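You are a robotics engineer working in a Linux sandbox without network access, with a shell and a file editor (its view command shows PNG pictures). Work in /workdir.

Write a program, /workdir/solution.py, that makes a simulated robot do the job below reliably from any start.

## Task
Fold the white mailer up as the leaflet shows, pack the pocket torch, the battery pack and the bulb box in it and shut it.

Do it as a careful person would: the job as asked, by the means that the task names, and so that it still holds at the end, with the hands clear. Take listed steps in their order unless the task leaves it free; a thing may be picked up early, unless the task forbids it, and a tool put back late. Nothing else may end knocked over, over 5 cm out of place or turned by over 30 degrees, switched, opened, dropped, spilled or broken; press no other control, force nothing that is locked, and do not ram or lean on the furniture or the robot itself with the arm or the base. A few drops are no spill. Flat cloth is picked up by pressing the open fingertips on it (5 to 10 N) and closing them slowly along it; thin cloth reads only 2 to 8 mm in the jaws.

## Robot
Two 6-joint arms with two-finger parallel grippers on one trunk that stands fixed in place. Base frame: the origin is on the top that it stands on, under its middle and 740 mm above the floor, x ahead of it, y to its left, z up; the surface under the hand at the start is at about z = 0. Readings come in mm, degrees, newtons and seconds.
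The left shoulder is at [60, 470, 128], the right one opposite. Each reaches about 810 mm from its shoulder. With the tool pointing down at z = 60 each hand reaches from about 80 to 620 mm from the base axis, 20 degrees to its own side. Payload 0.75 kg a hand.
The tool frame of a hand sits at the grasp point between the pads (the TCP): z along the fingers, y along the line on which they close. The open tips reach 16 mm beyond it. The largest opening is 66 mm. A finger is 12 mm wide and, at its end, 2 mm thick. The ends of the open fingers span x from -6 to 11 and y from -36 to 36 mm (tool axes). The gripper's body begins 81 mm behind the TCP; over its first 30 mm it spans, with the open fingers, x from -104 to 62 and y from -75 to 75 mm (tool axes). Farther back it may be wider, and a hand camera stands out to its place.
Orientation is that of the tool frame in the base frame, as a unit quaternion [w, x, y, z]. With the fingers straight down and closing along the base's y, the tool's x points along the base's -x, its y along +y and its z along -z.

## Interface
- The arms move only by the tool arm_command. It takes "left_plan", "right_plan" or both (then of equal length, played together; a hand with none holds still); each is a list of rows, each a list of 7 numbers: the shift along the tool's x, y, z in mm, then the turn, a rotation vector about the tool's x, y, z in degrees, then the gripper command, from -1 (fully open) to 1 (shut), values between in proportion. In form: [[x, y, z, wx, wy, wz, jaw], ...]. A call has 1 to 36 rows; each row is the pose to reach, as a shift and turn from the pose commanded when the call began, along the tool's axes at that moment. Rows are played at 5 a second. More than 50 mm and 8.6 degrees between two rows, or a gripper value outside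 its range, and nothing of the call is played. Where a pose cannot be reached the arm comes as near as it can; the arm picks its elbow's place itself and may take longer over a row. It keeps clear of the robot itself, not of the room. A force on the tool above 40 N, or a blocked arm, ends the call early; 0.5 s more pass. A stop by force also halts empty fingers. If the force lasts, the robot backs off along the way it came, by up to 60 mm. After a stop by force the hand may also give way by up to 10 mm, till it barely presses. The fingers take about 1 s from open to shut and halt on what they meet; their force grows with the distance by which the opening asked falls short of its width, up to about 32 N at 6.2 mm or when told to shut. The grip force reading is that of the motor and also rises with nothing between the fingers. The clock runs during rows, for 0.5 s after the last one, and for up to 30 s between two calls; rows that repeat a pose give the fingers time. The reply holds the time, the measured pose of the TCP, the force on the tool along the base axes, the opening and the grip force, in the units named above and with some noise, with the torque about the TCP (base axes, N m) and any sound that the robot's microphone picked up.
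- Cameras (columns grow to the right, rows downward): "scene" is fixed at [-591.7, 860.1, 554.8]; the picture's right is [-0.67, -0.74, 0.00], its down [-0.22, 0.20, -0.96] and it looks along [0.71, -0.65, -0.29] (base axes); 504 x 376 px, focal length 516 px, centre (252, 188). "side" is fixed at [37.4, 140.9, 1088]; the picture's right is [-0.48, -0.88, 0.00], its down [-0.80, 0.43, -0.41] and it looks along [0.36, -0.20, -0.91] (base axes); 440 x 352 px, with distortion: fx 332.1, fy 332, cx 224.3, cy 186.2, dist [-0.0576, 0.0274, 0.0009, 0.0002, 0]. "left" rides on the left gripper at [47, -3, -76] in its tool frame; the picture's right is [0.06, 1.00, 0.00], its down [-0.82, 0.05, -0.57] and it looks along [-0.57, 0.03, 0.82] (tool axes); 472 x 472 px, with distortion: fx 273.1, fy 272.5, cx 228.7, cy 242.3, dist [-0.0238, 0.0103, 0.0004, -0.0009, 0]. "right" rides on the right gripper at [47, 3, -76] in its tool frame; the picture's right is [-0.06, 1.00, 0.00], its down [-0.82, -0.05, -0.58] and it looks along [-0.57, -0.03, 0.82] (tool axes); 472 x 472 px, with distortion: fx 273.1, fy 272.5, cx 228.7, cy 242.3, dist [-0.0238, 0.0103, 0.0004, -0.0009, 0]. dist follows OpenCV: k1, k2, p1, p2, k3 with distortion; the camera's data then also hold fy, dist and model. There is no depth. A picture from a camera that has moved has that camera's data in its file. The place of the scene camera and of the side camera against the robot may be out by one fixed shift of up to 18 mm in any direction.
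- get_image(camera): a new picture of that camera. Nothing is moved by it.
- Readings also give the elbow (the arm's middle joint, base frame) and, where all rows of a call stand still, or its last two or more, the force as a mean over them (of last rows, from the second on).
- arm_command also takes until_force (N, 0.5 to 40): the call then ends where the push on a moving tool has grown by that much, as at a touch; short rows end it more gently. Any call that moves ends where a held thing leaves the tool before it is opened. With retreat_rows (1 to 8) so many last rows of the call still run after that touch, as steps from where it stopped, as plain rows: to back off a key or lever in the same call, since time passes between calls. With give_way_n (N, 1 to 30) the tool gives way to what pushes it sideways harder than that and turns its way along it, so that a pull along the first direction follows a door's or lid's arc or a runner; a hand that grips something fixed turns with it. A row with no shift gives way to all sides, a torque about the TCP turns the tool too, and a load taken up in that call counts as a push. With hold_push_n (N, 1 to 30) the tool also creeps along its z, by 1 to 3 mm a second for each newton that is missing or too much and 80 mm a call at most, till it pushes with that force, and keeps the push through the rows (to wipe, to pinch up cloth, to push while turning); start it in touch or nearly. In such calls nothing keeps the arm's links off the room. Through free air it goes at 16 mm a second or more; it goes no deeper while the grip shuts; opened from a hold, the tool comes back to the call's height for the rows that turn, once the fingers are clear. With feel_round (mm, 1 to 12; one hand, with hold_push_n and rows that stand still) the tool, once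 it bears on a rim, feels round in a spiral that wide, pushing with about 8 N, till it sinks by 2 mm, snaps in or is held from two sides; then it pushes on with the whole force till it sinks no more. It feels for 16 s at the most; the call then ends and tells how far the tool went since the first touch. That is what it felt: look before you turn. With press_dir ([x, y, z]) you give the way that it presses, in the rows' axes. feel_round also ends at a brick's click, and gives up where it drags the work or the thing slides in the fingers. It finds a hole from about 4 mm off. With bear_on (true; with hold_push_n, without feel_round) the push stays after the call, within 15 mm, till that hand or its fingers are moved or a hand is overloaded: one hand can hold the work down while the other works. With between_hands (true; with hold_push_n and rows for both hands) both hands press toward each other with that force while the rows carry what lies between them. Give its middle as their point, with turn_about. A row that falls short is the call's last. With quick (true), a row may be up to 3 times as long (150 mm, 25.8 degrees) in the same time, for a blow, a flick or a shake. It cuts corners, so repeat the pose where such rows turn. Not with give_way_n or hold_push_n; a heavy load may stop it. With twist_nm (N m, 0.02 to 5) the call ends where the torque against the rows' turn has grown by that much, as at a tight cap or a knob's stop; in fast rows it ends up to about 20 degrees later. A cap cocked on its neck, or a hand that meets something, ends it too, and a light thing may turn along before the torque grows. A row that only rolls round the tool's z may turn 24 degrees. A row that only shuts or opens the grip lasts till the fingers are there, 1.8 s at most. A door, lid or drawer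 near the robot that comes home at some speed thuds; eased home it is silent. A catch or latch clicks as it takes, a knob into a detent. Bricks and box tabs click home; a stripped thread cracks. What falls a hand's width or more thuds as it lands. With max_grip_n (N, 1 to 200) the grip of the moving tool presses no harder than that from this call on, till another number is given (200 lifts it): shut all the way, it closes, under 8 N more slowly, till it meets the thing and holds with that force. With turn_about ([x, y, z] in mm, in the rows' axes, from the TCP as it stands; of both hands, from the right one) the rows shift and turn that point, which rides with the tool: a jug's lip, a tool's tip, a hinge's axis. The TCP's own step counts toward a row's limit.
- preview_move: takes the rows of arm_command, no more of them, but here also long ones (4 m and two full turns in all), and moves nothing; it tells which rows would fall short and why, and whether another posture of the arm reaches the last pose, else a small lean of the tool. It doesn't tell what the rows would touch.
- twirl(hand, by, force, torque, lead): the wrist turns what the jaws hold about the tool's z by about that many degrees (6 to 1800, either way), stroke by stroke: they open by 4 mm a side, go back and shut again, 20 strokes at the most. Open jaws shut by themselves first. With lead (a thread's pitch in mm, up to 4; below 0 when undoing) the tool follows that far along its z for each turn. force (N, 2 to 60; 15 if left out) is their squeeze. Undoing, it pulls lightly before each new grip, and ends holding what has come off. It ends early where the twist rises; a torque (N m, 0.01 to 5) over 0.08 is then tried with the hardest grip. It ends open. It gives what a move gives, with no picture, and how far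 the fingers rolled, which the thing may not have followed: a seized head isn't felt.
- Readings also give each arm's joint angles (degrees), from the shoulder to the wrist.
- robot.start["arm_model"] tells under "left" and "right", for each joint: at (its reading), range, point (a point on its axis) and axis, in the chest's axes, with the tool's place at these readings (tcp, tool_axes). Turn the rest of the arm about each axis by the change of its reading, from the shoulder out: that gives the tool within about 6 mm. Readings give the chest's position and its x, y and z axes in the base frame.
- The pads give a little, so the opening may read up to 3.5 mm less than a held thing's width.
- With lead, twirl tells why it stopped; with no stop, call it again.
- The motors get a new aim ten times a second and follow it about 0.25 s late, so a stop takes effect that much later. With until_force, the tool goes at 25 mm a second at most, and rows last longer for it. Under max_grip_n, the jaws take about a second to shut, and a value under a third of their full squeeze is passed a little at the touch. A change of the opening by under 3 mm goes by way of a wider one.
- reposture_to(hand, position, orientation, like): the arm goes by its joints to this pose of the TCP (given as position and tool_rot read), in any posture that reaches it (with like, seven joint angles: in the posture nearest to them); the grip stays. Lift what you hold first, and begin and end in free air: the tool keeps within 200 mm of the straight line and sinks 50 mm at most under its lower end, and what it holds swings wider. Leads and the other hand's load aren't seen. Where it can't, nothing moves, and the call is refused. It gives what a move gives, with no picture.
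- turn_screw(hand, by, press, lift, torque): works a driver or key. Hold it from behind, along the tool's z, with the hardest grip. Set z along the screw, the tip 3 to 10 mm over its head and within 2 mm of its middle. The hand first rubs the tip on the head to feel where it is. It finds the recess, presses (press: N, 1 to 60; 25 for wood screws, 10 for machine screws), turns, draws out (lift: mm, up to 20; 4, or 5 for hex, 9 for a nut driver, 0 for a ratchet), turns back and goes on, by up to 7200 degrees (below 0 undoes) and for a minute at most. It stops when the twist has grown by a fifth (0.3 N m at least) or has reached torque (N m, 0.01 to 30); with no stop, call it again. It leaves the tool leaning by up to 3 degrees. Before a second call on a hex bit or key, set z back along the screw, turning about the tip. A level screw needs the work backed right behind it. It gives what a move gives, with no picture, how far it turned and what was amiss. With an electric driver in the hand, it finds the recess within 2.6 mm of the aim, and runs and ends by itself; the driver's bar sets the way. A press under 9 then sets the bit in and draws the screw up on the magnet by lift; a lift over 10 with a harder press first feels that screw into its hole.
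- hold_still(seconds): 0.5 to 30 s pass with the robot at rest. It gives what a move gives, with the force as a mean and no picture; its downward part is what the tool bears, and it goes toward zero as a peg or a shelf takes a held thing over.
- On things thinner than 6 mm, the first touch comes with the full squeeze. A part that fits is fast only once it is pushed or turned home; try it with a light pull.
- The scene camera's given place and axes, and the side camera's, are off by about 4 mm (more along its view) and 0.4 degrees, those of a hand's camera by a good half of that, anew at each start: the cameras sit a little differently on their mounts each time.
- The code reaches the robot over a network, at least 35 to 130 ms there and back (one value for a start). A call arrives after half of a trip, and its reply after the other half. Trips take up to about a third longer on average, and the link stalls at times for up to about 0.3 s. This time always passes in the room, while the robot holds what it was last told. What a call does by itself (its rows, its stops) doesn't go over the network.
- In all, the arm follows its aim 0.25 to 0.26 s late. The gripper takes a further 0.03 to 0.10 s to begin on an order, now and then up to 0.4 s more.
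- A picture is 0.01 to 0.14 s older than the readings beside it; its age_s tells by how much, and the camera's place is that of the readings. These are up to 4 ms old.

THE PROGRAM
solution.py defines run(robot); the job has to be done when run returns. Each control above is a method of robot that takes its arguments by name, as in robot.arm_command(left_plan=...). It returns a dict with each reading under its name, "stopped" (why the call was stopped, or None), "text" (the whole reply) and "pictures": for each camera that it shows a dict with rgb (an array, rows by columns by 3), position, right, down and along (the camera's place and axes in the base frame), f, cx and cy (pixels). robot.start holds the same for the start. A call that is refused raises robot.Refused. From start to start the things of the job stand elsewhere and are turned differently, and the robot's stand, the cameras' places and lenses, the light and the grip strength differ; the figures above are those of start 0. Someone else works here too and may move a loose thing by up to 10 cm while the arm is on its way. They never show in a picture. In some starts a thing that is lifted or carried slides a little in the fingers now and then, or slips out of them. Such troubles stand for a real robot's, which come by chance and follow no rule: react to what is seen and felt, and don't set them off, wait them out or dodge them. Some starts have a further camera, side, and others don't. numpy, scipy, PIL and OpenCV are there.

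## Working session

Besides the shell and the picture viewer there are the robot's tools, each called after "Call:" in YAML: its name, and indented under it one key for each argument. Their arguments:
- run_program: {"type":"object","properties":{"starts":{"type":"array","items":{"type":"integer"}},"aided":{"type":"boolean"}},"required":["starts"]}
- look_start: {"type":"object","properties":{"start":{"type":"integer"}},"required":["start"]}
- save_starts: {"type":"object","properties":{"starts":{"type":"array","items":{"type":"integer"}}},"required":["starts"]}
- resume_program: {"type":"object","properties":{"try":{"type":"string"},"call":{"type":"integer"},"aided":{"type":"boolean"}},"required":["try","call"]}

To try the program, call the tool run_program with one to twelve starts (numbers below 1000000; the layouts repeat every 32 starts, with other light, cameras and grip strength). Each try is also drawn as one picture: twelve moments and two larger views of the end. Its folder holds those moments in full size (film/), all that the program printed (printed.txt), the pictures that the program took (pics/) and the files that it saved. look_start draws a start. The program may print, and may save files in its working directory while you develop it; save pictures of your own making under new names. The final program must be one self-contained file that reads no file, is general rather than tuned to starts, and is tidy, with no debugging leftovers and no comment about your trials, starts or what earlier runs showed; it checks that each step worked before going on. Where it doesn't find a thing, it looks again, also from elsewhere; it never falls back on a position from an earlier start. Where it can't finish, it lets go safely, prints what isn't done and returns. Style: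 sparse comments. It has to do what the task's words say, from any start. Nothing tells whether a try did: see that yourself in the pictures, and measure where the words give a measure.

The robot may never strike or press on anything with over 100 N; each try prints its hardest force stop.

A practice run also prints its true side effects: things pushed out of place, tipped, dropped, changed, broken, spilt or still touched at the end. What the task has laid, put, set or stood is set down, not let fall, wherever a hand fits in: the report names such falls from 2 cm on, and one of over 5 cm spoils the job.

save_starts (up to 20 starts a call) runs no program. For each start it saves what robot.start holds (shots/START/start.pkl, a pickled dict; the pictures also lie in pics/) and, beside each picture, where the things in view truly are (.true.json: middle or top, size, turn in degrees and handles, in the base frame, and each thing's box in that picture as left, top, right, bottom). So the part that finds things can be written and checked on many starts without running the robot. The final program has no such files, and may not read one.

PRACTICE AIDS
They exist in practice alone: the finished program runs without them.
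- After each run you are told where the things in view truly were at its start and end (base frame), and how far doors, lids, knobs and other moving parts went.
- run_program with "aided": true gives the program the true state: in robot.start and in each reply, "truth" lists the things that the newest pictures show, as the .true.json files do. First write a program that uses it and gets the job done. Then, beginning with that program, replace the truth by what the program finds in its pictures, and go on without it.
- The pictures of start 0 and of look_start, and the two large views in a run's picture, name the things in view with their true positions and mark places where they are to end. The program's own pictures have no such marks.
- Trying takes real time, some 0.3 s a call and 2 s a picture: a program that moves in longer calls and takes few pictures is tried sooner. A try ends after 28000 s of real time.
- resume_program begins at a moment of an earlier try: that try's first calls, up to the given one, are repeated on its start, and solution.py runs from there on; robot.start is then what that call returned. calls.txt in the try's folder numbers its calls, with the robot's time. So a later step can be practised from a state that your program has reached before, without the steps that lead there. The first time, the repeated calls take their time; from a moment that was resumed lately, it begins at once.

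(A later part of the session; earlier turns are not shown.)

```bash
cd /workdir; cat src/e_look.py src/f_hands.py
```

```text
# ---------------------------------------------------------------- finding things

CENTRE = np.array([0, 54, 0])
TABLE_X, TABLE_Y, CELL = np.arange(0, 701, 5), np.arange(-560, 341, 5), 5
WIDE = (40, 30, 20, 14, 8, 5, 3)
LOOKOUTS = [(380, -370), (420, -130), (330, 140), (230, -420), (520, -380), (200, 150), (480, 130), (250, -150)]


def item_spheres(name, place):
    length, width, _ = ITEMS[name][0]
    return np.c_[apply(place, np.outer(np.linspace(-.5, .5, 4), EX) * (length - width * .6)), np.full(4, width * .62)]


class Eyes(Rig):
    """Keeps track of the mailer, the items and the free part of the table."""

    def __init__(self, robot):
        super().__init__(robot)
        self.items, self.free = {}, np.zeros((len(TABLE_X), len(TABLE_Y)))

    def note(self, what):
        pass

    def nearer(self, point):
        return self.left if point[1] > -30 else self.right

    def bearing(self, arm, point):
        return deg(np.arctan2(*(point - arm.root)[1::-1]))

    def stand(self, arm, poses, costs=None):
        mate = self.other(arm)
        around = np.r_[self.card(wary=.1), mate.spheres(mate.q, 'all')]
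        _, path = self.choose(arm, [[T, T] for T in poses], around, 'all', 40, costs)
        self.go(arm, path[0], None if arm.holds else 66)

    def park(self, arm):
        side = np.sign(arm.root[1])
        if side * arm.goal[1, 3] < 350 or arm.goal[2, 3] < 150:
            self.stand(arm, [tool(aim(-20 * side, 0, roll), [340, 380 * side, 170]) for roll in (0, 90, -90)])

    def gazes(self, arm, point, distance, turn, tilt):
        """Hand poses with the camera on a line to the point."""
        C = back(pose(aim(self.bearing(arm, point) + turn, tilt), point), distance)
        return [C @ pose(rot(EZ * spin)) @ inv(arm.mount) for spin in range(0, 360, 45)]

    def overlook(self, x, y):
        point = np.array([x, y, 0])
        arm = self.nearer(point)
        if not self.other(arm).holds:
            self.park(self.other(arm))
        self.stand(arm, [T for tilt in (10, 22) for T in self.gazes(arm, point, 400, 0, tilt)], np.repeat([0, 3], 8))
        return self.picture(arm)

    def find_mailer(self):
        scene = self.call('get_image', camera='scene')['pictures']['scene']
        turns = range(0, 360, 5)
        score, self.M = View(scene, camera_pose(scene)).locate(self.angles, planar(300, -100, 0), 350, turns)
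        for x, y in [np.clip(apply(self.M, CENTRE)[:2], (200, -330), (420, 200))] + LOOKOUTS[:3]:
            score, M = self.overlook(x, y).locate(self.angles, planar(x, y, 0), 250, turns)
            self.note(f'view found {score:.2f}')
            if score > .45:
                self.M = M
                return
        raise Trouble('the mailer is not in sight')

    def calibration_shots(self, arm):
        target, shots = apply(self.M, CENTRE), []
        toward = arm.root - target
        target += unit(toward * [1, 1, 0]) * np.interp(norm(toward), (320, 420, 520, 650), (-100, 0, 0, 130))
        self.park(self.other(arm))
        for tilt, roll, reach in ((12, 0, 260), (15, 70, 220), (25, 140, 230), (25, -140, 230), (15, -70, 220)):
            turns = [aim(self.bearing(arm, target), tilt + more, roll) for more in (0, 12, -20, -35)]
            try:
                self.stand(arm, [pose(R, target - R @ apply(arm.mount, EZ * (reach + far))) for R in turns for far in (0, 30)])
            except Trouble:
                continue
            view = self.picture(arm)
            fit = max((Fit(view, M, {}, slide=(.01,) * 3, camera=(30, 6), reaches=WIDE + (3,))
                       for M in (self.M, view.locate({}, self.M, 130, range(-24, 25, 6))[1])), key=lambda f: f.score)
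            self.note(f'view {fit.matched} {fit.share:.2f}')
            if fit.matched > 90 and fit.share > .6:
                covariance = 4 * fit.covariance[3:, 3:] + np.diag(np.repeat([.4, .1], 3) ** 2)
                shots.append((arm, view, fit.camera, np.linalg.inv(np.linalg.cholesky(covariance))))
        need(len(shots) > 2, f'the {arm.name} camera does not make out the blank')
        return shots

    def calibrate(self):
        """Learns the joints' and cameras' errors from pictures of the flat blank."""
        shots = self.calibration_shots(self.right) + self.calibration_shots(self.left)
        shifts = [camera_shift([s[1] for s in shots if s[0] is arm], arm.given_mount) for arm in self.arms]
        spread = np.r_[np.tile([1, .6, .6, 2, 1.2, 3, .5, .5, .5, .25, .25, .25], 2), 30, 30, 8]

        def adopt(x):
            v = x * spread
            for arm, shift, own in zip(self.arms, shifts, v[:24].reshape(2, 12)):
                arm.offset, arm.mount = own[:6], pose(None, shift + own[6:9]) @ arm.given_mount @ pose(rot(own[9:]))
            return self.M @ planar(*v[24:])

        def errors(x):
            M = adopt(x)
            return np.concatenate([W @ delta(C, inv(M) @ arm.true_pose(view.posture) @ arm.mount)
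                                   for arm, view, C, W in shots] + [x])

        best = least_squares(errors, np.zeros(len(spread)), loss='soft_l1', f_scale=2, max_nfev=20)
        agreed = best.cost < 7 * len(shots)
        self.M = adopt(best.x * agreed)
        self.note(f'cal {best.cost:.0f} {len(shots)} {self.left.offset} {self.right.offset}')
        need(agreed, 'the pictures of the blank do not agree')

    def chart(self, views):
        """Notes how far each spot of the table is from anything on it, and where the leaflet stands."""
        cells, corner = grid(TABLE_X, TABLE_Y), (TABLE_X[0], TABLE_Y[0])
        blank = cv2.dilate(views[0].shadow(self.M, {}, corner, self.free.shape, CELL), np.ones((7, 7))) > 0
        bare = np.any([v.under((np.abs(v.green) < .09) * (v.robot == 0), cells) for v in views], 0)
        white = np.any([v.under(v.white, cells) > .3 for v in views], 0) & ~bare & ~blank
        self.free = CELL * cv2.distanceTransform(np.pad(bare | blank, 1).astype(np.uint8), cv2.DIST_L2, 5)[1:-1, 1:-1]
        white &= (cells[..., 0] > 380) & (np.abs(cells[..., 1] + 150) < 390)
        white = cv2.morphologyEx(cv2.morphologyEx(white.astype(np.uint8), cv2.MORPH_CLOSE, np.ones((3, 3))),
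                                 cv2.MORPH_OPEN, np.ones((11, 11)))
        patch = cv2.connectedComponents(white)[1]
        white = patch == 1 + np.bincount(patch.ravel(), minlength=2)[1:].argmax()
        foot = [(TABLE_X[column.argmax()], y) for column, y in zip(white.T[::5], TABLE_Y[::5]) if column.any()]
        self.fixtures = np.r_[self.fixtures, np.reshape([(x + 20 + .4 * z, y, z, 20) for x, y in foot
                                                         for z in range(0, 270, 33)], (-1, 4))]
        self.note(f'view leaflet {np.array(foot[::3]).tolist()}')

    def spot(self, name, views, limit=.3):
        """Notes where the views show an item, or forgets its place."""
        near = self.items.pop(name, self.M)
        found = [(misfit + gap(near, P)[0] / 1000, P) for view in views for misfit, P in view.find(name)
                 if misfit < limit and P[1, 3] < TABLE_Y[-1]]
        if found:
            self.items[name] = min(found, key=lambda f: f[0])[1]
        return bool(found)

    def search(self, name):
        places = sorted(LOOKOUTS, key=lambda xy: (xy[1] > 0) != (name == TORCH))
        return name in self.items or any(self.spot(name, [self.overlook(*xy)]) for xy in places)

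    def seek(self, name):
        need(self.search(name), f'the {name} is not in sight')
        return self.items[name]

    def take_stock(self):
        self.find_mailer()
        self.calibrate()
        views = [self.overlook(*xy) for xy in LOOKOUTS[2::-1]]
        self.chart(views)
        for name in ITEMS:
            self.spot(name, views)
            self.note(f'item {name}')

    def adopt(self, fit, names=()):
        if fit.good:
            self.M, self.angles, self.doubts = fit.M, fit.angles, []
        self.note(f'look {fit.matched} {fit.share:.2f} {fit.bare:.2f} {fit.stray:.2f} ' + ' '.join(f'{n}~{fit.angles[n]:.0f}' for n in names))
        return fit.good

    def look(self, arm):
        fit = Fit(self.picture(arm), self.M, self.angles)
        self.adopt(fit)
        need(not fit.wrong, 'the mailer is not where it was')

    def weigh(self, view, places, guesses, slide, reaches):
        """The best fit from any of the places, trying each guess at each named crease in turn."""
        free = {name: 2 for name, wall in (('front', 'front'), ('back', 'back'), ('lid', 'back')) if self.bent(wall) > 45}
        free.update(dict.fromkeys(guesses, 8))
        fits = [Fit(view, M, self.angles, free, slide, reaches=reaches) for M in places]
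        fit = max(fits + [Fit(view, self.M, self.angles, free)], key=lambda f: f.score)
        for name, values in guesses.items():
            others = [Fit(view, fit.M, {**fit.angles, name: a}, free, reaches=(24, 14, 8, 5, 3)) for a in values]
            fit = max([fit] + others, key=lambda f: f.score + 4 * (f is fit))
        return fit

    def viewpoint(self, arm, panels, distance, tilts):
        """Takes the hand to where its camera sees most of the mailer and of the named panels."""
        weight = 1 + 5 * np.isin(EDGE_PANEL, [list(PANELS).index(name) for name in panels])
        middle = CENTRE if self.bent('back') < 45 else (0, 25, 125) if 'lid' in panels and self.bent('lid') < 72 else (0, 0, 25)
        point, poses, seen = apply(self.M, middle), [], []
        for turn, tilt in itertools.product(range(-90, 91, 30), tilts):
            poses += self.gazes(arm, point, distance, turn, tilt)
            C = inv(self.M) @ poses[-1] @ arm.mount
            i, kind, *_ = in_sight(C[:3, 3], self.angles)
            P = apply(inv(C), folded(self.angles, EDGE_PANEL[i], EDGE_AT[i]))
            seen += [weight[i][(kind != FACE) & (norm(P[:, :2], axis=1) < .6 * P[:, 2])].sum()] * 8
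        self.stand(arm, poses, 25 * (1 - np.array(seen) / max(seen)))

    def survey(self, arm, guesses=None, tilts=(12, 27, 42)):
        """Finds the mailer anew, and the angles of the creases that there are guesses for."""
        guesses = guesses or {}
        for distance, span, turn in ((260, 130, 36), (340, 160, 180), (410, 220, 180)):
            self.viewpoint(arm, guesses, distance + 50 * bool(self.doubts), tilts)
            view = self.picture(arm)
            places = self.M, view.locate(self.angles, self.M, span, range(-turn, turn + 1, 6))[1]
            fit = self.weigh(view, places, guesses, (20, 20, 8), WIDE)
            if self.adopt(fit, guesses):
                return fit
        raise Trouble('the mailer is not made out')


# ---------------------------------------------------------------- holding and moving things

BLANK = KDTree(GRID_AT[:, :2])
RIM_SPOTS = [(0, 245), (190, 0), (-190, 0), *itertools.product((105, -105), (-80, 170))]


def on_flap(name, angles, radius, along, behind=3):
    """A point behind a flap's outer face, in the mailer's frame and clear of the table."""
    a = angles.get(name, 0)
    p = apply(crease(name, angles), [radius * cos(a) + behind * sin(a), along, radius * sin(a) - behind * cos(a)])
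    return np.r_[p[:2], max(p[2], 4.5)]


class Hands(Eyes):
    def __init__(self, robot):
        super().__init__(robot)
        self.hands, self.inside = {1: self.left, -1: self.right}, set()

    def hold(self, arm, work, spots, changes, opening=66, force=18):
        """Presses the mailer down with both fingertips, out of the way of the other hand's work.

        A spot is (x, y, the way the hand points over the mailer)."""
        mate = self.other(arm)
        around = np.concatenate([self.card(*changes)] + [mate.spheres(q, 'all') for q in work])
        options = [tool(aim(azimuth, tilt, roll), [x, y, CARD + 5 * sin(tilt) - 1])
                   for (x, y, azimuth), tilt, roll in itertools.product(spots, (10, 20, 30, 40), (0, 180))]
        k, path = self.choose(arm, [[self.M @ raised(T, 25), self.M @ T] for T in options], around, 'roots')
        self.note(f'work hold {np.array(spots[k // 8])} {k % 8 // 2 * 10 + 10} {k % 2 * 180} cost {self.cost:.0f}')
        self.go(arm, path[0], opening)
        self.settle(arm)
        self.look(arm)
        self.lean_on(arm, self.M @ options[k], force)

    def lift_off(self, arm):
        arm.press = 0
        self.move(arm, raised(arm.goal, 25))

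    def work(self, arm, plan, variants, opening, moving=(), holder=None, fingers=None, costs=None):
        """Brings the hand to the start of the best variant of a plan, looks, and plans anew from there.

        A holder (spots, changes of the creases) has the other hand press the mailer down first."""
        mate = self.other(arm)
        other = mate.spheres(mate.q, 'all')
        if holder:
            x, y, azimuth = holder[0][0]
            other = np.array([[*apply(self.M @ pose(aim(azimuth, 25), (x, y, 0)), -EZ * d), d * .55] for d in (25, 60, 115)])
        around = np.r_[self.card(but=moving), other]
        k, path = self.choose(arm, [plan(v) for v in variants], around, fingers, costs=costs)
        self.note(f'work {np.array(variants[k])} cost {self.cost:.0f}')
        self.go(arm, path[0], opening)
        if holder:
            self.hold(mate, path, *holder)
        self.settle(arm)
        self.look(arm)
        return plan(variants[k])

    def across(self, name, bent, radius, along, lean, finger, inward=0):
        """Tool pose with a flap between the fingers, leaning along its crease."""
        angles = {**self.angles, **bent}
        P = self.M @ crease(name, angles) @ pose(rot(-EY * angles.get(name, 0)))
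        return P @ tool(axes([-cos(lean), -sin(lean), 0], finger * EZ), [radius, along, inward])

    def seize(self, side, wall, goal=None):
        """Holds the mailer by the front or side wall at one end, slides it to any goal, and frees the other hand."""
        def plan(variant):
            T = self.across(name, {name: 90}, 43, along, *variant, inward)
            way = [T] + [blend(self.M, goal, t) @ inv(self.M) @ T for t in np.linspace(.1, 1, 10) if goal is not None]
            return [back(T, 55), *way, back(way[-1], 60)]

        arm = self.hands[side]
        name, along, leans, inward = (('front', 25 * side, (30 * side, 18 * side), 0) if wall == 'front' else
                                      ('outer' + MARK[side], -18 * side, (-30 * side, -15 * side, -42 * side), 3.3))
        self.release(self.other(arm))
        if arm.holds == name and goal is None:
            return
        self.release(arm)
        self.park(self.other(arm))
        self.survey(arm)
        variants, card = list(itertools.product(leans, (1, -1))), self.card(wary=.04)
        room = [min(distance(np.c_[apply(T, BODY[:, :3]), BODY[:, 3]], card) for T in plan(v)[:2]) for v in variants]
        costs = 2 * np.maximum(0, 20 - np.array(room)) + [6 * (lean == 18 * side) for lean, _ in variants]
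        poses = self.work(arm, plan, variants, 30, PANELS, costs=costs)
        self.move(arm, *poses[:2], mm=10)
        self.grip(arm, 0, max_grip_n=22)
        arm.holds = name
        self.note(f'seized {arm.width}')
        need(abs(arm.width - 2.3 - 2 * inward) < 1.8 + inward / 2, f'the {arm.name} hand has missed the wall')
        if goal is not None:
            self.move(arm, *poses[2:-1], rest=2)
            self.M = goal
            self.note('carried#')

    def release(self, arm):
        if arm.holds in PANELS:
            arm.holds, arm.press = None, 0
            self.grip(arm, 26, max_grip_n=200)
            self.move(arm, back(arm.goal, 58), mm=20)

    def way_to(self, goal):
        """Places that take the flat blank to the goal: a shift, a turn about its middle and another shift."""
        low = self.fixtures[self.fixtures[:, 2] <= 20]
        things = np.concatenate([low] + [item_spheres(*item) for item in self.items.items()])
        weight = np.where(np.arange(len(things)) < len(low), 1, .06)
        start, end = (np.r_[apply(M, CENTRE)[:2], yaw_of(M)] for M in (self.M, goal))

        def cost(way):
            knots = np.concatenate([np.linspace(a, b, 1 + int(norm((b - a) / (30, 30, 8))), endpoint=False)
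                                    for a, b in zip(way, way[1:])])
            local = np.array([apply(inv(planar(*knot)), things[:, :3]) for knot in knots]) + CENTRE
            crowding = weight * np.maximum(0, 22 + things[:, 3] - BLANK.query(local[..., :2])[0])
            return crowding.max(1).sum() + len(knots) + 6 * np.any(way[1] != start), knots

        short, hubs = wrap(end[2] - start[2]), grid(range(215, 336, 20), range(-200, -59, 20)).reshape(-1, 3)[:, :2]
        hubs = [*hubs] + [start[:2]] * int(norm(hubs - start[:2], axis=1).min() < 25 or abs(short) < 4)
        turns = [short] + [short - 360 * np.sign(short)] * int(abs(short) > 110)
        way = min((np.array([start, [*hub, start[2]], [*hub, start[2] + turn], [*end[:2], start[2] + turn]])
                   for hub in hubs for turn in turns), key=lambda way: cost(way)[0])
        return np.diff(way, axis=0), [planar(*knot) @ pose(None, -CENTRE) for knot in cost(way)[1]]

    def slide(self, step):
        """Shifts the flat blank under the right fingertips, or turns it about the left ones; the step is x, y, yaw."""
        def moved(t):
            return pose(None, np.r_[step[:2] * t, 0]) @ self.M @ about(CENTRE, EZ * step[2] * t)

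        def plan(k):
            spot, tilt, roll = variants[k]
            spot = np.r_[spot, CARD - 1 + 4 * abs(sin(tilt))]
            points = [apply(moved(t), spot) for t in np.linspace(0, 1, 11)]
            ways = np.array([self.bearing(self.right, point) for point in points])
            rolls = roll + ways - ways[5] - step[2] * np.linspace(-.5, .5, 11)
            poses = [tool(aim(way, tilt, roll), point) for way, roll, point in zip(ways, rolls, points)]
            return [raised(poses[0], 25), *poses, raised(poses[-1], 25)]

        spots, holder = [CENTRE[:2]], None
        if step[2]:
            toward = self.bearing(self.left, self.M[:3, 3]) - yaw_of(self.M)
            spots = sorted(RIM_SPOTS, key=lambda spot: max(apply(moved(t), [*spot, 0])[1] for t in (0, 1)))[:3]
            holder = [(*CENTRE[:2], toward + more) for more in (0, 30, -30)], [], 0, 3
        variants = list(itertools.product(spots, (0, 15, 30, -20), (0, 90, -90)))
        costs = [4 * (k // 12) + 3 * (variant[1] < 0) for k, variant in enumerate(variants)]
        poses = self.work(self.right, plan, range(len(variants)), 0, holder=holder, costs=costs)
        self.move(self.right, poses[0], raised(poses[1], 1), mm=6)
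        self.right.press, self.right.drag = 12, .8
        self.play(self.right, self.right.line([poses[1]] * 4 + poses[2:-1], self.right.want, 6, 3),
                  hold_push_n=14, press_dir=(-poses[1][2, :3]).tolist())
        self.M = moved(1)
        self.note('slid')
        for arm in self.arms[0 if holder else 1:]:
            self.lift_off(arm)

    def holder(self, name):
        return next((arm for arm in self.arms if arm.holds == name), None)

    def pick(self, name, lengthwise=False):
        """Picks an item up from the table, unless it is in a hand already, and gives that hand."""
        def plan(turn, lean):
            T = self.items[name] @ tool(aim(turn + 90 * lengthwise, 0) @ rot(EY * lean), [0, 0, 3.5 - height / 2])
            return [raised(T, 55), T]

        length, width, height = ITEMS[name][0]
        span = length if lengthwise else width
        for _ in range(7):
            if self.holder(name):
                return self.holder(name)
            arm = self.nearer(self.seek(name)[:3, 3])
            mate = self.other(arm)
            self.park(mate)
            turns, leans = (0, 180) * 3, np.repeat((0, 12, 24), 2)
            k, path = self.choose(arm, list(map(plan, turns, leans)), np.r_[self.card(), mate.spheres(mate.q, 'all')],
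                                  'roots', costs=leans)
            arm.lean = leans[k]
            self.go(arm, path[0], 66)
            self.settle(arm)
            if not self.spot(name, [self.picture(arm)]):
                continue
            self.note(f'item {name}')
            poses = min(plan(0, arm.lean), plan(180, arm.lean), key=lambda p: gap(p[0], arm.goal)[1])
            if not alike(poses[0], arm.goal, 14, 14):
                continue
            opening = min(66, span + 24)
            self.move(arm, poses[0], raised(poses[1], 20), openings=[66, opening])
            self.settle(arm)
            self.move(arm, poses[1], mm=5, rest=1)
            self.grip(arm, 0, max_grip_n=22)
            self.note(f'gripped {arm.width}')
            if -5 < arm.width - span < 4:
                arm.holds, arm.load = name, item_spheres(name, inv(poses[1]) @ self.items.pop(name))
            else:
                self.grip(arm, opening, max_grip_n=200)
            self.move(arm, raised(poses[1], 45))
        raise Trouble(f'the {name} cannot be picked up')

    def set_down(self, arm, T, retreat):
        need(arm.width > 12, f'the {arm.holds} has slipped out')
        self.move(arm, back(T, 12), mm=10)
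        self.settle(arm, 2)
        self.move(arm, T, mm=3, rest=2)
        self.note(f'down {arm.width}')
        arm.holds, arm.load = None, arm.load[:0]
        self.grip(arm, min(66, arm.width + 8), max_grip_n=200)
        self.move(arm, back(T, 15), mm=5)
        self.move(arm, back(T, retreat), mm=15)

    def put_aside(self, arm, keep_off):
        """Sets the item in the hand down on the nearest bare spot that is off the given spheres."""
        name, (length, _, height) = arm.holds, ITEMS[arm.holds][0]
        cells = grid(TABLE_X, TABLE_Y)[::3, ::3][self.free[::3, ::3] > length / 2 + 20]
        around = np.concatenate([keep_off] + [item_spheres(*item) + [0, 0, 0, 25] for item in self.items.items()])
        cells = cells[(cdist(cells, around[:, :3]) - around[:, 3]).min(1) > length / 2 + 12]
        cells = cells[np.argsort(norm(cells - arm.goal[:3, 3], axis=1))[:40]]
        need(len(cells), f'there is no room for the {name}')
        options = [tool(aim(self.bearing(arm, cell) + turn, 0) @ rot(EY * arm.lean), cell + 4.5 * EZ)
                   for cell in cells for turn in (0, 90, -90)]
        k, path = self.choose(arm, [[raised(T, 45), T] for T in options], costs=np.arange(len(options)) / 30)
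        self.go(arm, path[0])
        self.settle(arm)
        along = options[k][:3, :3] @ (arm.load[-1] - arm.load[0])[:3]
        self.set_down(arm, options[k], 55)
        self.items[name] = pose(axes(EZ, np.cross(EZ, along)), cells[k // 3] + EZ * height / 2)
        self.note(f'item {name}')

    def recover(self):
        """Lets go of the mailer and takes both hands off it; an item stays in the hand."""
        self.doubts = [{'back': a, 'lid': 0} for a in (45, 70, 90, 110)]
        for arm in self.arms:
            if arm.holds in PANELS or arm.width < 12:
                arm.holds, arm.load = None, arm.load[:0]
            arm.press = 0
            for way in (back(arm.at, 55), raised(arm.at, 55), back(arm.at, 25)):
                try:
                    if not arm.holds:
                        self.grip(arm, min(66, arm.width + 16), max_grip_n=200)
                    if arm.at[2, 3] < 240:
                        self.move(arm, way)
                    break
                except (Trouble, self.robot.Refused):
                    continue
```

```bash
cd /workdir; cat src/a_geo.py src/b_model.py src/c_see.py
```

```text
"""Folds the white mailer, packs the torch, the battery pack and the bulb box, and shuts it."""
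import itertools
import re

import cv2
import numpy as np
from scipy.ndimage import gaussian_filter, map_coordinates
from scipy.optimize import least_squares
from scipy.spatial import KDTree
from scipy.spatial.distance import cdist
from scipy.spatial.transform import Rotation

rad, deg, norm = np.radians, np.degrees, np.linalg.norm
EX, EY, EZ = np.eye(3)


class Trouble(Exception):
    pass


def need(condition, trouble):
    if not condition:
        raise Trouble(trouble)


# ---------------------------------------------------------------- geometry

def sin(a):
    return np.sin(rad(a))


def cos(a):
    return np.cos(rad(a))


def wrap(a):
    return (a + 180) % 360 - 180


def unit(v):
    return np.asarray(v, float) / norm(v)


def rot(v):
    return cv2.Rodrigues(rad(np.asarray(v, float)))[0]


def rotvec(R):
    return deg(Rotation.from_matrix(R).as_rotvec())


def pose(R=None, p=(0, 0, 0)):
    T = np.eye(4)
    T[:3, 3] = p
    if R is not None:
        T[:3, :3] = R
    return T


def inv(T):
    return pose(T[:3, :3].T, -T[:3, :3].T @ T[:3, 3])


def apply(T, P):
    return np.asarray(P, float) @ T[:3, :3].T + T[:3, 3]


def about(point, turn):
    R = rot(turn)
    return pose(R, point - R @ point)


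def planar(x, y, yaw):
    return pose(rot([0, 0, yaw]), (x, y, 0))


def back(T, distance):
    return T @ pose(None, -EZ * distance)


def yaw_of(T):
    return deg(np.arctan2(T[1, 0], T[0, 0]))


def raised(T, dz):
    return pose(None, (0, 0, dz)) @ T


def blend(A, B, t):
    return pose(A[:3, :3] @ rot(t * rotvec(A[:3, :3].T @ B[:3, :3])), A[:3, 3] + t * (B[:3, 3] - A[:3, 3]))


def delta(A, B):
    return np.r_[B[:3, 3] - A[:3, 3], rotvec(B[:3, :3] @ A[:3, :3].T)]


def nudge(T, d):
    return pose(rot(d[3:]) @ T[:3, :3], T[:3, 3] + d[:3])


def gap(A, B):
    d = delta(A, B)
    return norm(d[:3]), norm(d[3:])


def alike(A, B, mm=20, degrees=8):
    return np.all(np.less(gap(A, B), (mm, degrees)))


def grid(xs, ys):
    return np.stack(np.meshgrid(xs, ys, [0.], indexing='ij'), -1)[:, :, 0]


def distance(A, B):
    """The least distance between two sets of spheres."""
    return (cdist(A[:, :3], B[:, :3]) - A[:, 3:] - B[:, 3]).min()


def axes(z, y):
    z = unit(z)
    y = unit(y - z * np.dot(y, z))
    return np.stack([np.cross(y, z), y, z], 1)


def aim(azimuth, tilt, roll=0):
    """Tool pointing down, tilted toward the azimuth, closing across it at roll 0."""
    return rot([0, 0, azimuth]) @ rot([0, 180 - tilt, 0]) @ rot([0, 0, roll])


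def tool(R, point, opening=0, finger=0, reach=16):
    """Tool pose that puts a fingertip (finger = +1 or -1), or the middle between them, at the point."""
    return pose(R, point - R @ [4, finger * opening / 2, reach])


def read_pose(reply, hand):
    w, x, y, z = reply[hand + '_tool_rot']
    return pose(Rotation.from_quat([x, y, z, w]).as_matrix(), reply[hand + '_position'])


def camera_pose(cam):
    U, _, V = np.linalg.svd(np.stack([cam['right'], cam['down'], cam['along']], 1))
    return pose(U @ V, cam['position'])


def project(cam, P):
    z = np.maximum(P[..., 2], 1e-3)
    x, y = P[..., 0] / z, P[..., 1] / z
    k = cam.get('dist', np.zeros(5))
    r2 = np.minimum(x * x + y * y, 3)
    g = 1 + k[0] * r2 + k[1] * r2 ** 2 + k[4] * r2 ** 3
    u = x * g + 2 * k[2] * x * y + k[3] * (r2 + 2 * x * x)
    v = y * g + k[2] * (r2 + 2 * y * y) + 2 * k[3] * x * y
    return np.stack([cam['f'] * u + cam['cx'], cam.get('fy', cam['f']) * v + cam['cy']], -1)


def sample(image, uv, order=1, outside=None):
    mode = dict(mode='nearest') if outside is None else dict(mode='constant', cval=outside)
    return map_coordinates(image, [uv[..., 1], uv[..., 0]], order=order, **mode)


# ---------------------------------------------------------------- the mailer
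# Its frame: origin under the middle of the floor, y toward the lid; '+' and '-' are the ends along x.

CARD = 3.0


def mirrored(points):
    return [(-x, y) for x, y in points[::-1]]


def arc(x, y, r, a0, a1, n):
    return [(x + r * cos(a), y + r * sin(a)) for a in np.linspace(a0, a1, n)]


def make_panels():
    """name: (parent, a point of the crease, the way out across it, outline)"""
    corner = [(72, 217.2), *arc(50, 252, 22, 0, 90, 5)]
    panels = {
        'floor': (None, (0, 0), (1, 0), [(-88.3, -52.5), (88.3, -52.5), (88.3, 52.5), (-88.3, 52.5)]),
        'front': ('floor', (0, -52.5), (0, -1),
                  [(-85, -115), *arc(0, -115, 11, 180, 0, 7), (85, -115), (85, -52.5), (-85, -52.5)]),
        'back': ('floor', (0, 52.5), (0, 1), [(-85, 52.5), (85, 52.5), (85, 115.5), (-85, 115.5)]),
        'lid': ('back', (0, 115.5), (0, 1), [(-77, 115.5), (77, 115.5), (77, 217.2), (-77, 217.2)]),
        'tuck': ('lid', (0, 217.2), (0, 1), corner + mirrored(corner))}
    ear = [(85, 56.3), (130, 56.3), (133, 59.5), (133, 97.3), (109, 111), (85, 113.2)]
    wing = [(77, 118.4), (86, 119.5), (97, 124.4), (109, 133.8), (120, 145.8), (130.8, 161), (130.8, 191), (77, 210.5)]
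    ends = {
        'back ear': ('back', (85, 52.5), ear),
        'front ear': ('front', (85, -52.5), [(x, -y) for x, y in ear[::-1]]),
        'wing': ('lid', (77, 115.5), wing),
        'outer': ('floor', (88.3, 0), [(88.3, -53.2), (151.2, -53.2), (151.2, 53.2), (88.3, 53.2)]),
        'rim': ('outer', (151.2, 0), [(151.2, -49), (158.3, -49), (158.3, 49), (151.2, 49)]),
        'inner': ('rim', (158.3, 0), [(158.3, -49), (219, -46.3), (219, 46.3), (158.3, 49)])}
    for s, mark in ((1, '+'), (-1, '-')):
        for name, (parent, (x, y), outline) in ends.items():
            parent += mark if parent in ends else ''
            panels[name + mark] = (parent, (s * x, y), (s, 0), outline if s > 0 else mirrored(outline))
    return {name: (parent, pose(axes(EZ, np.cross(EZ, [*way, 0])), (*point, CARD / 2)), np.array(outline, float))
            for name, (parent, point, way, outline) in panels.items()}


PANELS = make_panels()
SLOTS = [np.array([(-2.3, -11.5), (-2.3, 11.5), (2.3, 11.5), (2.3, -11.5)]) + (x, y)
         for x in (-81.7, 81.7) for y in (-27.6, 27.6)]
MARK = {1: '+', -1: '-'}


def panel_poses(angles):
    poses = {}
    for name, (parent, H, _) in PANELS.items():
        poses[name] = poses[parent] @ about(H[:3, 3], -angles.get(name, 0) * H[:3, 1]) if parent else np.eye(4)
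    return poses


def crease(name, angles):
    """Frame on a crease: x runs on from the parent panel, y along the crease, z out of the parent's inner face."""
    parent, H, _ = PANELS[name]
    return panel_poses(angles)[parent] @ H


def inside(outline, xy):
    a, b = outline, np.roll(outline, -1, 0)
    x, y = xy[:, :1], xy[:, 1:2]
    with np.errstate(all='ignore'):
        cross = a[:, 0] + (y - a[:, 1]) * (b[:, 0] - a[:, 0]) / (b[:, 1] - a[:, 1])
        return (((a[:, 1] > y) != (b[:, 1] > y)) & (x < cross)).sum(1) % 2 == 1


def panel_edges():
    """Points along the panels' edges: panel number, place, outward normal and whether the edge is cut."""
    rows = []
    for k, (name, (_, _, outline)) in enumerate(PANELS.items()):
        for ring in [outline] + (SLOTS if name == 'floor' else []):
            for a, b in zip(ring, np.roll(ring, -1, 0)):
                t, n = unit(b - a), max(1, int(norm(b - a) / 4))
                rows += [(k, *(a + (b - a) * (i + .5) / n), CARD / 2, t[1], -t[0], 0) for i in range(n)]
    rows = np.array(rows)
    probe = rows[:, 1:3] + rows[:, 4:6] / 2
    cut = ~np.any([inside(p[2], probe) for p in PANELS.values()], 0) | np.any([inside(s, probe) for s in SLOTS], 0)
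    keep = cut | (np.arange(len(cut)) % 2 == 0)
    return rows[keep, 0].astype(int), rows[keep, 1:4], rows[keep, 4:], cut[keep]


def surface_grid():
    grid = np.mgrid[-216:217:12, -112:275:12].reshape(2, -1).T.astype(float)
    rows = np.array([(k, x, y, CARD / 2) for k, p in enumerate(PANELS.values()) for x, y in grid[inside(p[2], grid)]])
    return np.r_[rows[:, 0].astype(int), EDGE_PANEL[::2]], np.r_[rows[:, 1:], EDGE_AT[::2]]


EDGE_PANEL, EDGE_AT, EDGE_OUT, EDGE_CUT = panel_edges()
GRID_PANEL, GRID_AT = surface_grid()
FACES = len(GRID_AT) - len(EDGE_AT[::2])


def folded(angles, panel, points, w=1):
    T = np.array(list(panel_poses(angles).values()))[panel]
    return np.einsum('nij,nj->ni', T[:, :3, :3], points) + w * T[:, :3, 3]


def hidden(angles, eye, points, panel):
    """Which points lie behind another panel as seen from the eye."""
    out = np.zeros(len(points), bool)
    for k, (name, T) in enumerate(panel_poses(angles).items()):
        e, p = apply(inv(T), eye) - EZ * CARD / 2, apply(inv(T), points) - EZ * CARD / 2
        with np.errstate(all='ignore'):
            t = e[2] / (e[2] - p[:, 2])
        near = (panel != k) & (t > 0) & ((1 - t) * norm(p - e, axis=1) > .5)
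        out[near] |= inside(PANELS[name][2], (e + (p[near] - e) * t[near, None])[:, :2])
    return out


# ---------------------------------------------------------------- pictures

FINGER_OUTLINE = np.array([[19.8, 14.8, -29.7], [9, .25, 16.2], [-.7, -.35, 15.3], [-20.1, 6.05, -24.2]])
FACE, OUTLINE, FLUTES = range(3)
TORCH, BATTERY, BULB = 'pocket torch', 'battery pack', 'bulb box'
# size, length of the coloured part, 1 or -1 for a light or dark end, test on red and blue against green
ITEMS = {TORCH: ((87, 18, 18), 67, -1, lambda red, blue: (red > .4) & (blue > -.45)),
         BATTERY: ((52, 30, 16), 44, 1, lambda red, blue: (blue - red > .3) & (blue > .06)),
         BULB: ((45, 26, 16), 45, 0, lambda red, blue: (blue < -.8) & (np.abs(red) < .45))}


def in_sight(eye, angles):
    """Marks that can be seen from the eye: number of the edge point, kind, offset from it and the way across."""
    P, out = folded(angles, EDGE_PANEL, EDGE_AT), folded(angles, EDGE_PANEL, EDGE_OUT, 0)
    up = folded(angles, EDGE_PANEL, np.tile(EZ, (len(P), 1)), 0)
    ray = (P - eye) / norm(P - eye, axis=1)[:, None]
    across = np.cross(ray, np.cross(up, out))
    across *= (np.sign((across * out).sum(1)) / (norm(across, axis=1) + 1e-9))[:, None]
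    facing = -(ray * up).sum(1)
    half = CARD / 2 * np.where(EDGE_CUT, np.abs((across * up).sum(1)), 1)[:, None]
    offsets = np.array([np.sign(facing)[:, None] * up * CARD / 2, across * half, 0 * P])
    past = P + across * (half + 2.6) - eye
    ground = eye - past * (eye[2] / np.minimum(past[:, 2], -1e-3))[:, None]
    open_cut = EDGE_CUT & ~hidden(angles, eye, P + offsets[FACE] + out, EDGE_PANEL)
    kind, i = np.nonzero([open_cut & (np.abs(facing) > .15) & (up[:, 2] * facing > .15),
                          (norm(ground, axis=1) < 420) & ~hidden(angles, eye, ground, -1),
                          open_cut & ((ray * out).sum(1) < -.45)])
    return i, kind, offsets[kind, i], across[i]


class View:
    """A picture with the camera's pose in the base frame."""

    def __init__(self, cam, C, posture=None, tints=(.03, .4)):
        self.cam, self.C, self.posture = cam, C, posture
        rgb = cam['rgb'].astype(np.float32)
        soft = cv2.GaussianBlur(rgb, (0, 0), 1)
        green = gaussian_filter(np.log((rgb[..., 1] + 8) / (rgb[..., 0] + 8)), .8)
        counts, levels = np.histogram(green[soft[..., 1] > np.maximum(60, soft[..., 2])], np.arange(*tints, .01))
        counts = gaussian_filter(counts.astype(float), 1.5)
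        peaks = 1 + np.flatnonzero(counts[1:-1] > np.maximum(np.maximum(counts[2:], counts[:-2]), 1200))
        self.tint = levels[peaks[-1]] + .005 if len(peaks) else np.mean(tints)
        self.green = green - self.tint
        self.table = np.clip(1 + self.green / .15, 0, 1)
        light = np.percentile(np.r_[soft[..., 1][self.table > .7], 130], 70)
        block = np.ones((9, 9), np.uint8)
        dark = ((soft.max(2) < .6 * light) & (self.table < .55)).astype(np.uint8)
        self.robot = cv2.dilate(cv2.morphologyEx(dark, cv2.MORPH_OPEN, block), block)
        self.maps = -gaussian_filter(rgb[..., 0], .7) / 60, self.table * 1.3, np.clip(-self.green - .17, 0, .2) * 11
        self.white = (1 - 2 * self.table) * (self.robot == 0)

    def under(self, image, points):
        """What the image holds where the points are seen, and 0 for those out of sight."""
        P = apply(inv(self.C), points)
        return sample(image, project(self.cam, P), 0, 0) * (P[..., 2] > .55 * norm(P, axis=-1))

    def onto(self, pixels, z):
        cam, eye = self.cam, self.C[:3, 3]
        K = np.array([[cam['f'], 0, cam['cx']], [0, cam.get('fy', cam['f']), cam['cy']], [0, 0, 1]])
        xy = cv2.undistortPoints(pixels.astype(float), K, np.array(cam.get('dist', np.zeros(5))))[:, 0]
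        rays = np.c_[xy, np.ones(len(xy))] @ self.C[:3, :3].T
        return eye + rays * (z - eye[2]) / np.minimum(rays[:, 2:], -.05)

    def shadow(self, M, angles, corner, shape, cell):
        """The cells of a grid on the table that the mailer hides."""
        mask, eye = np.zeros(shape, np.float32), self.C[:3, 3]
        for (_, _, outline), T in zip(PANELS.values(), panel_poses(angles).values()):
            rays = apply(M @ T, np.c_[outline, np.full(len(outline), CARD / 2)]) - eye
            cells = ((eye - rays * eye[2] / np.minimum(rays[:, 2:], -10))[:, :2] - corner) / cell
            cv2.fillPoly(mask, [cells[:, ::-1].round().astype(np.int32)], 1)
        return mask

    def locate(self, angles, near, span, turns):
        """Seeks the mailer's silhouette about a place; gives how well it fits at best, and where."""
        cell, half, best = 5, 320, (-1, near)
        steps = np.arange(-span - half, span + half + 1, cell)
        white = self.under(self.white, grid(near[0, 3] + steps, near[1, 3] + steps)).astype(np.float32)
        for turn in turns:
            M = near @ planar(0, 0, turn)
            mask = self.shadow(M, angles, M[:2, 3] - half, (2 * half // cell + 1,) * 2, cell)
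            ring = cv2.dilate(mask, np.ones((11, 11))) - mask
            scores = cv2.matchTemplate(white, mask / max(1, mask.sum()) - ring / max(1, ring.sum()), cv2.TM_CCORR)
            i, k = np.unravel_index(scores.argmax(), scores.shape)
            best = max(best, (scores[i, k] / 2, planar(i * cell - span, k * cell - span, 0) @ M), key=lambda r: r[0])
        return best

    def find(self, name, floor=0):
        """The places of the patches that have an item's colour and size, each with its misfit."""
        (length, width, height), painted, end, colour = ITEMS[name]
        r, g, b = np.moveaxis(np.log(self.cam['rgb'] + 8.), 2, 0)
        found, eye, z = [], self.C[:3, 3], floor + height / 2
        lettering = np.ones((int(6 * self.cam['f'] / eye[2]) | 1,) * 2)
        mask = cv2.morphologyEx(colour(r - g, b - g).astype(np.uint8), cv2.MORPH_CLOSE, lettering)
        for contour in cv2.findContours(mask, cv2.RETR_EXTERNAL, cv2.CHAIN_APPROX_NONE)[0]:
            hull = cv2.convexHull(contour)
            if cv2.contourArea(contour) < max(30, .75 * cv2.contourArea(hull)):
                continue
            m = cv2.moments(self.onto(hull, z)[:, :2].astype(np.float32))
            centre = np.array([m['m10'] / m['m00'], m['m01'] / m['m00'], z])
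            spread, ways = np.linalg.eigh(np.array([[m['mu20'], m['mu11']], [m['mu11'], m['mu02']]]) / m['m00'])
            ray, along = centre - eye, np.r_[ways[:, 1], 0]
            size = np.sqrt(12 * np.abs(spread)) + norm(ray) / self.cam['f']
            sides = .6 * height * np.abs(ray[:2] @ ways) / -ray[2]
            misfit = norm((size - sides) / (width, painted) - 1)
            ends = self.under(.7 * end * g - self.table, centre + np.outer([1, -1], along) * length / 2)
            along *= 1 if ends[0] >= ends[1] else -1
            if misfit < .3 and -ray[2] > .5 * norm(ray):
                found.append((misfit, pose(axes(EZ, np.cross(EZ, along)), centre + along * (length - painted) / 2)))
        return found

    def edges(self, C, angles, reach):
        """Seeks each mark across its edge; gives point, kind, way across, place found and whether it is clear."""
        i, kind, offset, across = in_sight(C[:3, 3], angles)
        P = folded(angles, EDGE_PANEL[i], EDGE_AT[i])
        base, uv, ahead = (project(self.cam, apply(inv(C), P + d)) for d in (0, offset, offset + across))
        n = (ahead - uv) / (norm(ahead - uv, axis=1)[:, None] + 1e-9)
        ok = (apply(inv(C), P)[:, 2] > 20) & (sample(self.robot, uv, 0, 1) == 0)
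        i, kind, base, uv, n = (a[ok] for a in (i, kind, base, uv, n))
        s = np.arange(-reach - 3.5, reach + 3.51, .5)
        line, beside = uv[:, None] + n[:, None] * s[:, None], n[:, None, ::-1] * [1.5, -1.5]
        profile = np.zeros(line.shape[:2])
        for k, image in enumerate(self.maps):
            profile[kind == k] = np.mean([sample(image, (line + d * beside)[kind == k]) for d in (-1, 0, 1)], 0)

        def at(d):
            return profile[:, 7 + d:len(s) - 7 + d]

        ridge = (at(-2) + at(0) + at(2)) / 3 - (at(-7) + at(7)) / 2
        score = np.choose(kind[:, None], [at(2) - at(-2), (at(2) + at(4) - at(-2) - at(-4)) / 2, ridge])
        score *= sample(self.robot, line, 0, 1)[:, 7:-7] == 0
        s = s[7:-7]
        j = ((np.minimum(score, 1) + .2 * score) * (1 - .5 * (s / reach) ** 2)).argmax(1).clip(1, len(s) - 2)
        a, b, c = (score[np.arange(len(j)), j + k] for k in (-1, 0, 1))
        found = s[j] + .5 * np.clip((a - c) / (2 * (a - 2 * b + c) - 1e-6), -1, 1)
        return i, kind, n, (base * n).sum(1) + found, (b > .37) & (a > 0) & (c > 0)


class Fit:
    """Fits the mailer's place, the free creases (name: spread in degrees) and small camera errors to a view."""

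    def __init__(self, view, M, angles, free=(), slide=(8, 8, 3), camera=(.8, .25), reaches=(16, 10, 6, 4, 3)):
        self.view, free = view, dict(free)
        spread = np.r_[slide, list(free.values()), np.repeat(camera, 3)]
        x = np.zeros(len(spread))

        def state(x):
            v = x * spread
            place = M @ planar(*v[:3])
            bent = {**angles, **{name: angles.get(name, 0) + d for name, d in zip(free, v[3:])}}
            return place, bent, nudge(inv(place) @ view.C, v[-6:])

        def errors(x):
            _, bent, C = state(x)
            return (project(view.cam, apply(inv(C), folded(bent, EDGE_PANEL[i], EDGE_AT[i]))) * n).sum(1) - target

        for reach in reaches:
            _, bent, C = state(x)
            i, kind, n, target, clear = view.edges(C, bent, reach)
            for _ in range(3):
                r = errors(x)
                J = np.stack([(errors(x + 1e-3 * e) - r) * 1e3 for e in np.eye(len(x))], 1)
                weight = clear / (1 + (4 * r / reach) ** 2) * (2 / reach) ** 2 * np.where(kind == FACE, 1, .5)
                A = J.T @ (J * weight[:, None]) + np.eye(len(x))
                x = x - np.linalg.solve(A, J.T @ (weight * r) + x)
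        self.M, self.angles, self.camera = state(x)
        self.covariance = np.linalg.inv(A) * np.outer(spread, spread)
        matched, sure = clear & (np.abs(errors(x)) < 1.6), kind == OUTLINE
        self.matched, self.share = matched.sum(), (matched & sure).sum() / max(1, sure.sum())
        P = apply(inv(self.camera), folded(self.angles, GRID_PANEL[:FACES], GRID_AT[:FACES]))
        under = view.under(view.white, apply(view.C, P))
        self.bare = (under < -.4).sum() / max(40, (under != 0).sum())
        uv = project(view.cam, apply(inv(self.camera), folded(self.angles, EDGE_PANEL[i], EDGE_AT[i])))
        self.stray = (sample(view.white, (uv + 9 * n)[sure], 0, 0) > .3).sum() / max(1, sure.sum())
        self.score = (self.matched - ((kind != FACE) & ~matched).sum() / 3) * (1 - 2 * self.bare)
        self.good = self.matched > 30 and self.share > .45 and self.bare < .12
        self.wrong = self.bare > .2 or (self.share < .25 and self.matched < 30 < sure.sum())


def camera_shift(views, mount):
    """How far a hand's camera sits from its given place, from the outlines of the open fingers."""
    points, ways = [], []
    for side in (-1, 1):
        f = (FINGER_OUTLINE + [0, 33, 0]) * [1, side, 1]
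        for k, parts in enumerate((np.linspace(.3, .93, 8), (.3, .5, .7), np.linspace(.07, .9, 8))):
            points += [f[k] + (f[k + 1] - f[k]) * t for t in parts]
            ways += [unit(f[k + 1] - f[k]) * side] * len(parts)
    points, shift = np.array(points), np.zeros(3)
    image = gaussian_filter(np.max([w.cam['rgb'][..., 1] for w in views], 0).astype(np.float32), .7)

    def pixels(P):
        return project(views[0].cam, apply(inv(mount), P))

    for reach in (22, 14, 8, 4, 3):
        uv = pixels(points - shift)
        t = pixels(points + ways - shift) - uv
        n = t[:, ::-1] * [-1, 1] / norm(t, axis=1)[:, None]
        s = np.arange(-reach - 1, reach + 1.01, .25)
        profile = sample(image, uv[:, None] + n[:, None] * s[:, None])
        step = (profile[:, 8:] - profile[:, :-8]) * np.sign(np.median(profile[:, -1] - profile[:, 0]))
        step *= np.minimum(profile[:, 8:], profile[:, :-8]) < 110
        target, clear = (uv * n).sum(1) + s[4:-4][step.argmax(1)], step.max(1) > 20
        shift = least_squares(lambda d: np.r_[((pixels(points - d) * n).sum(1) - target) * clear, d / 2.5],
                              shift, loss='cauchy', f_scale=reach / 5).x
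    return shift
```

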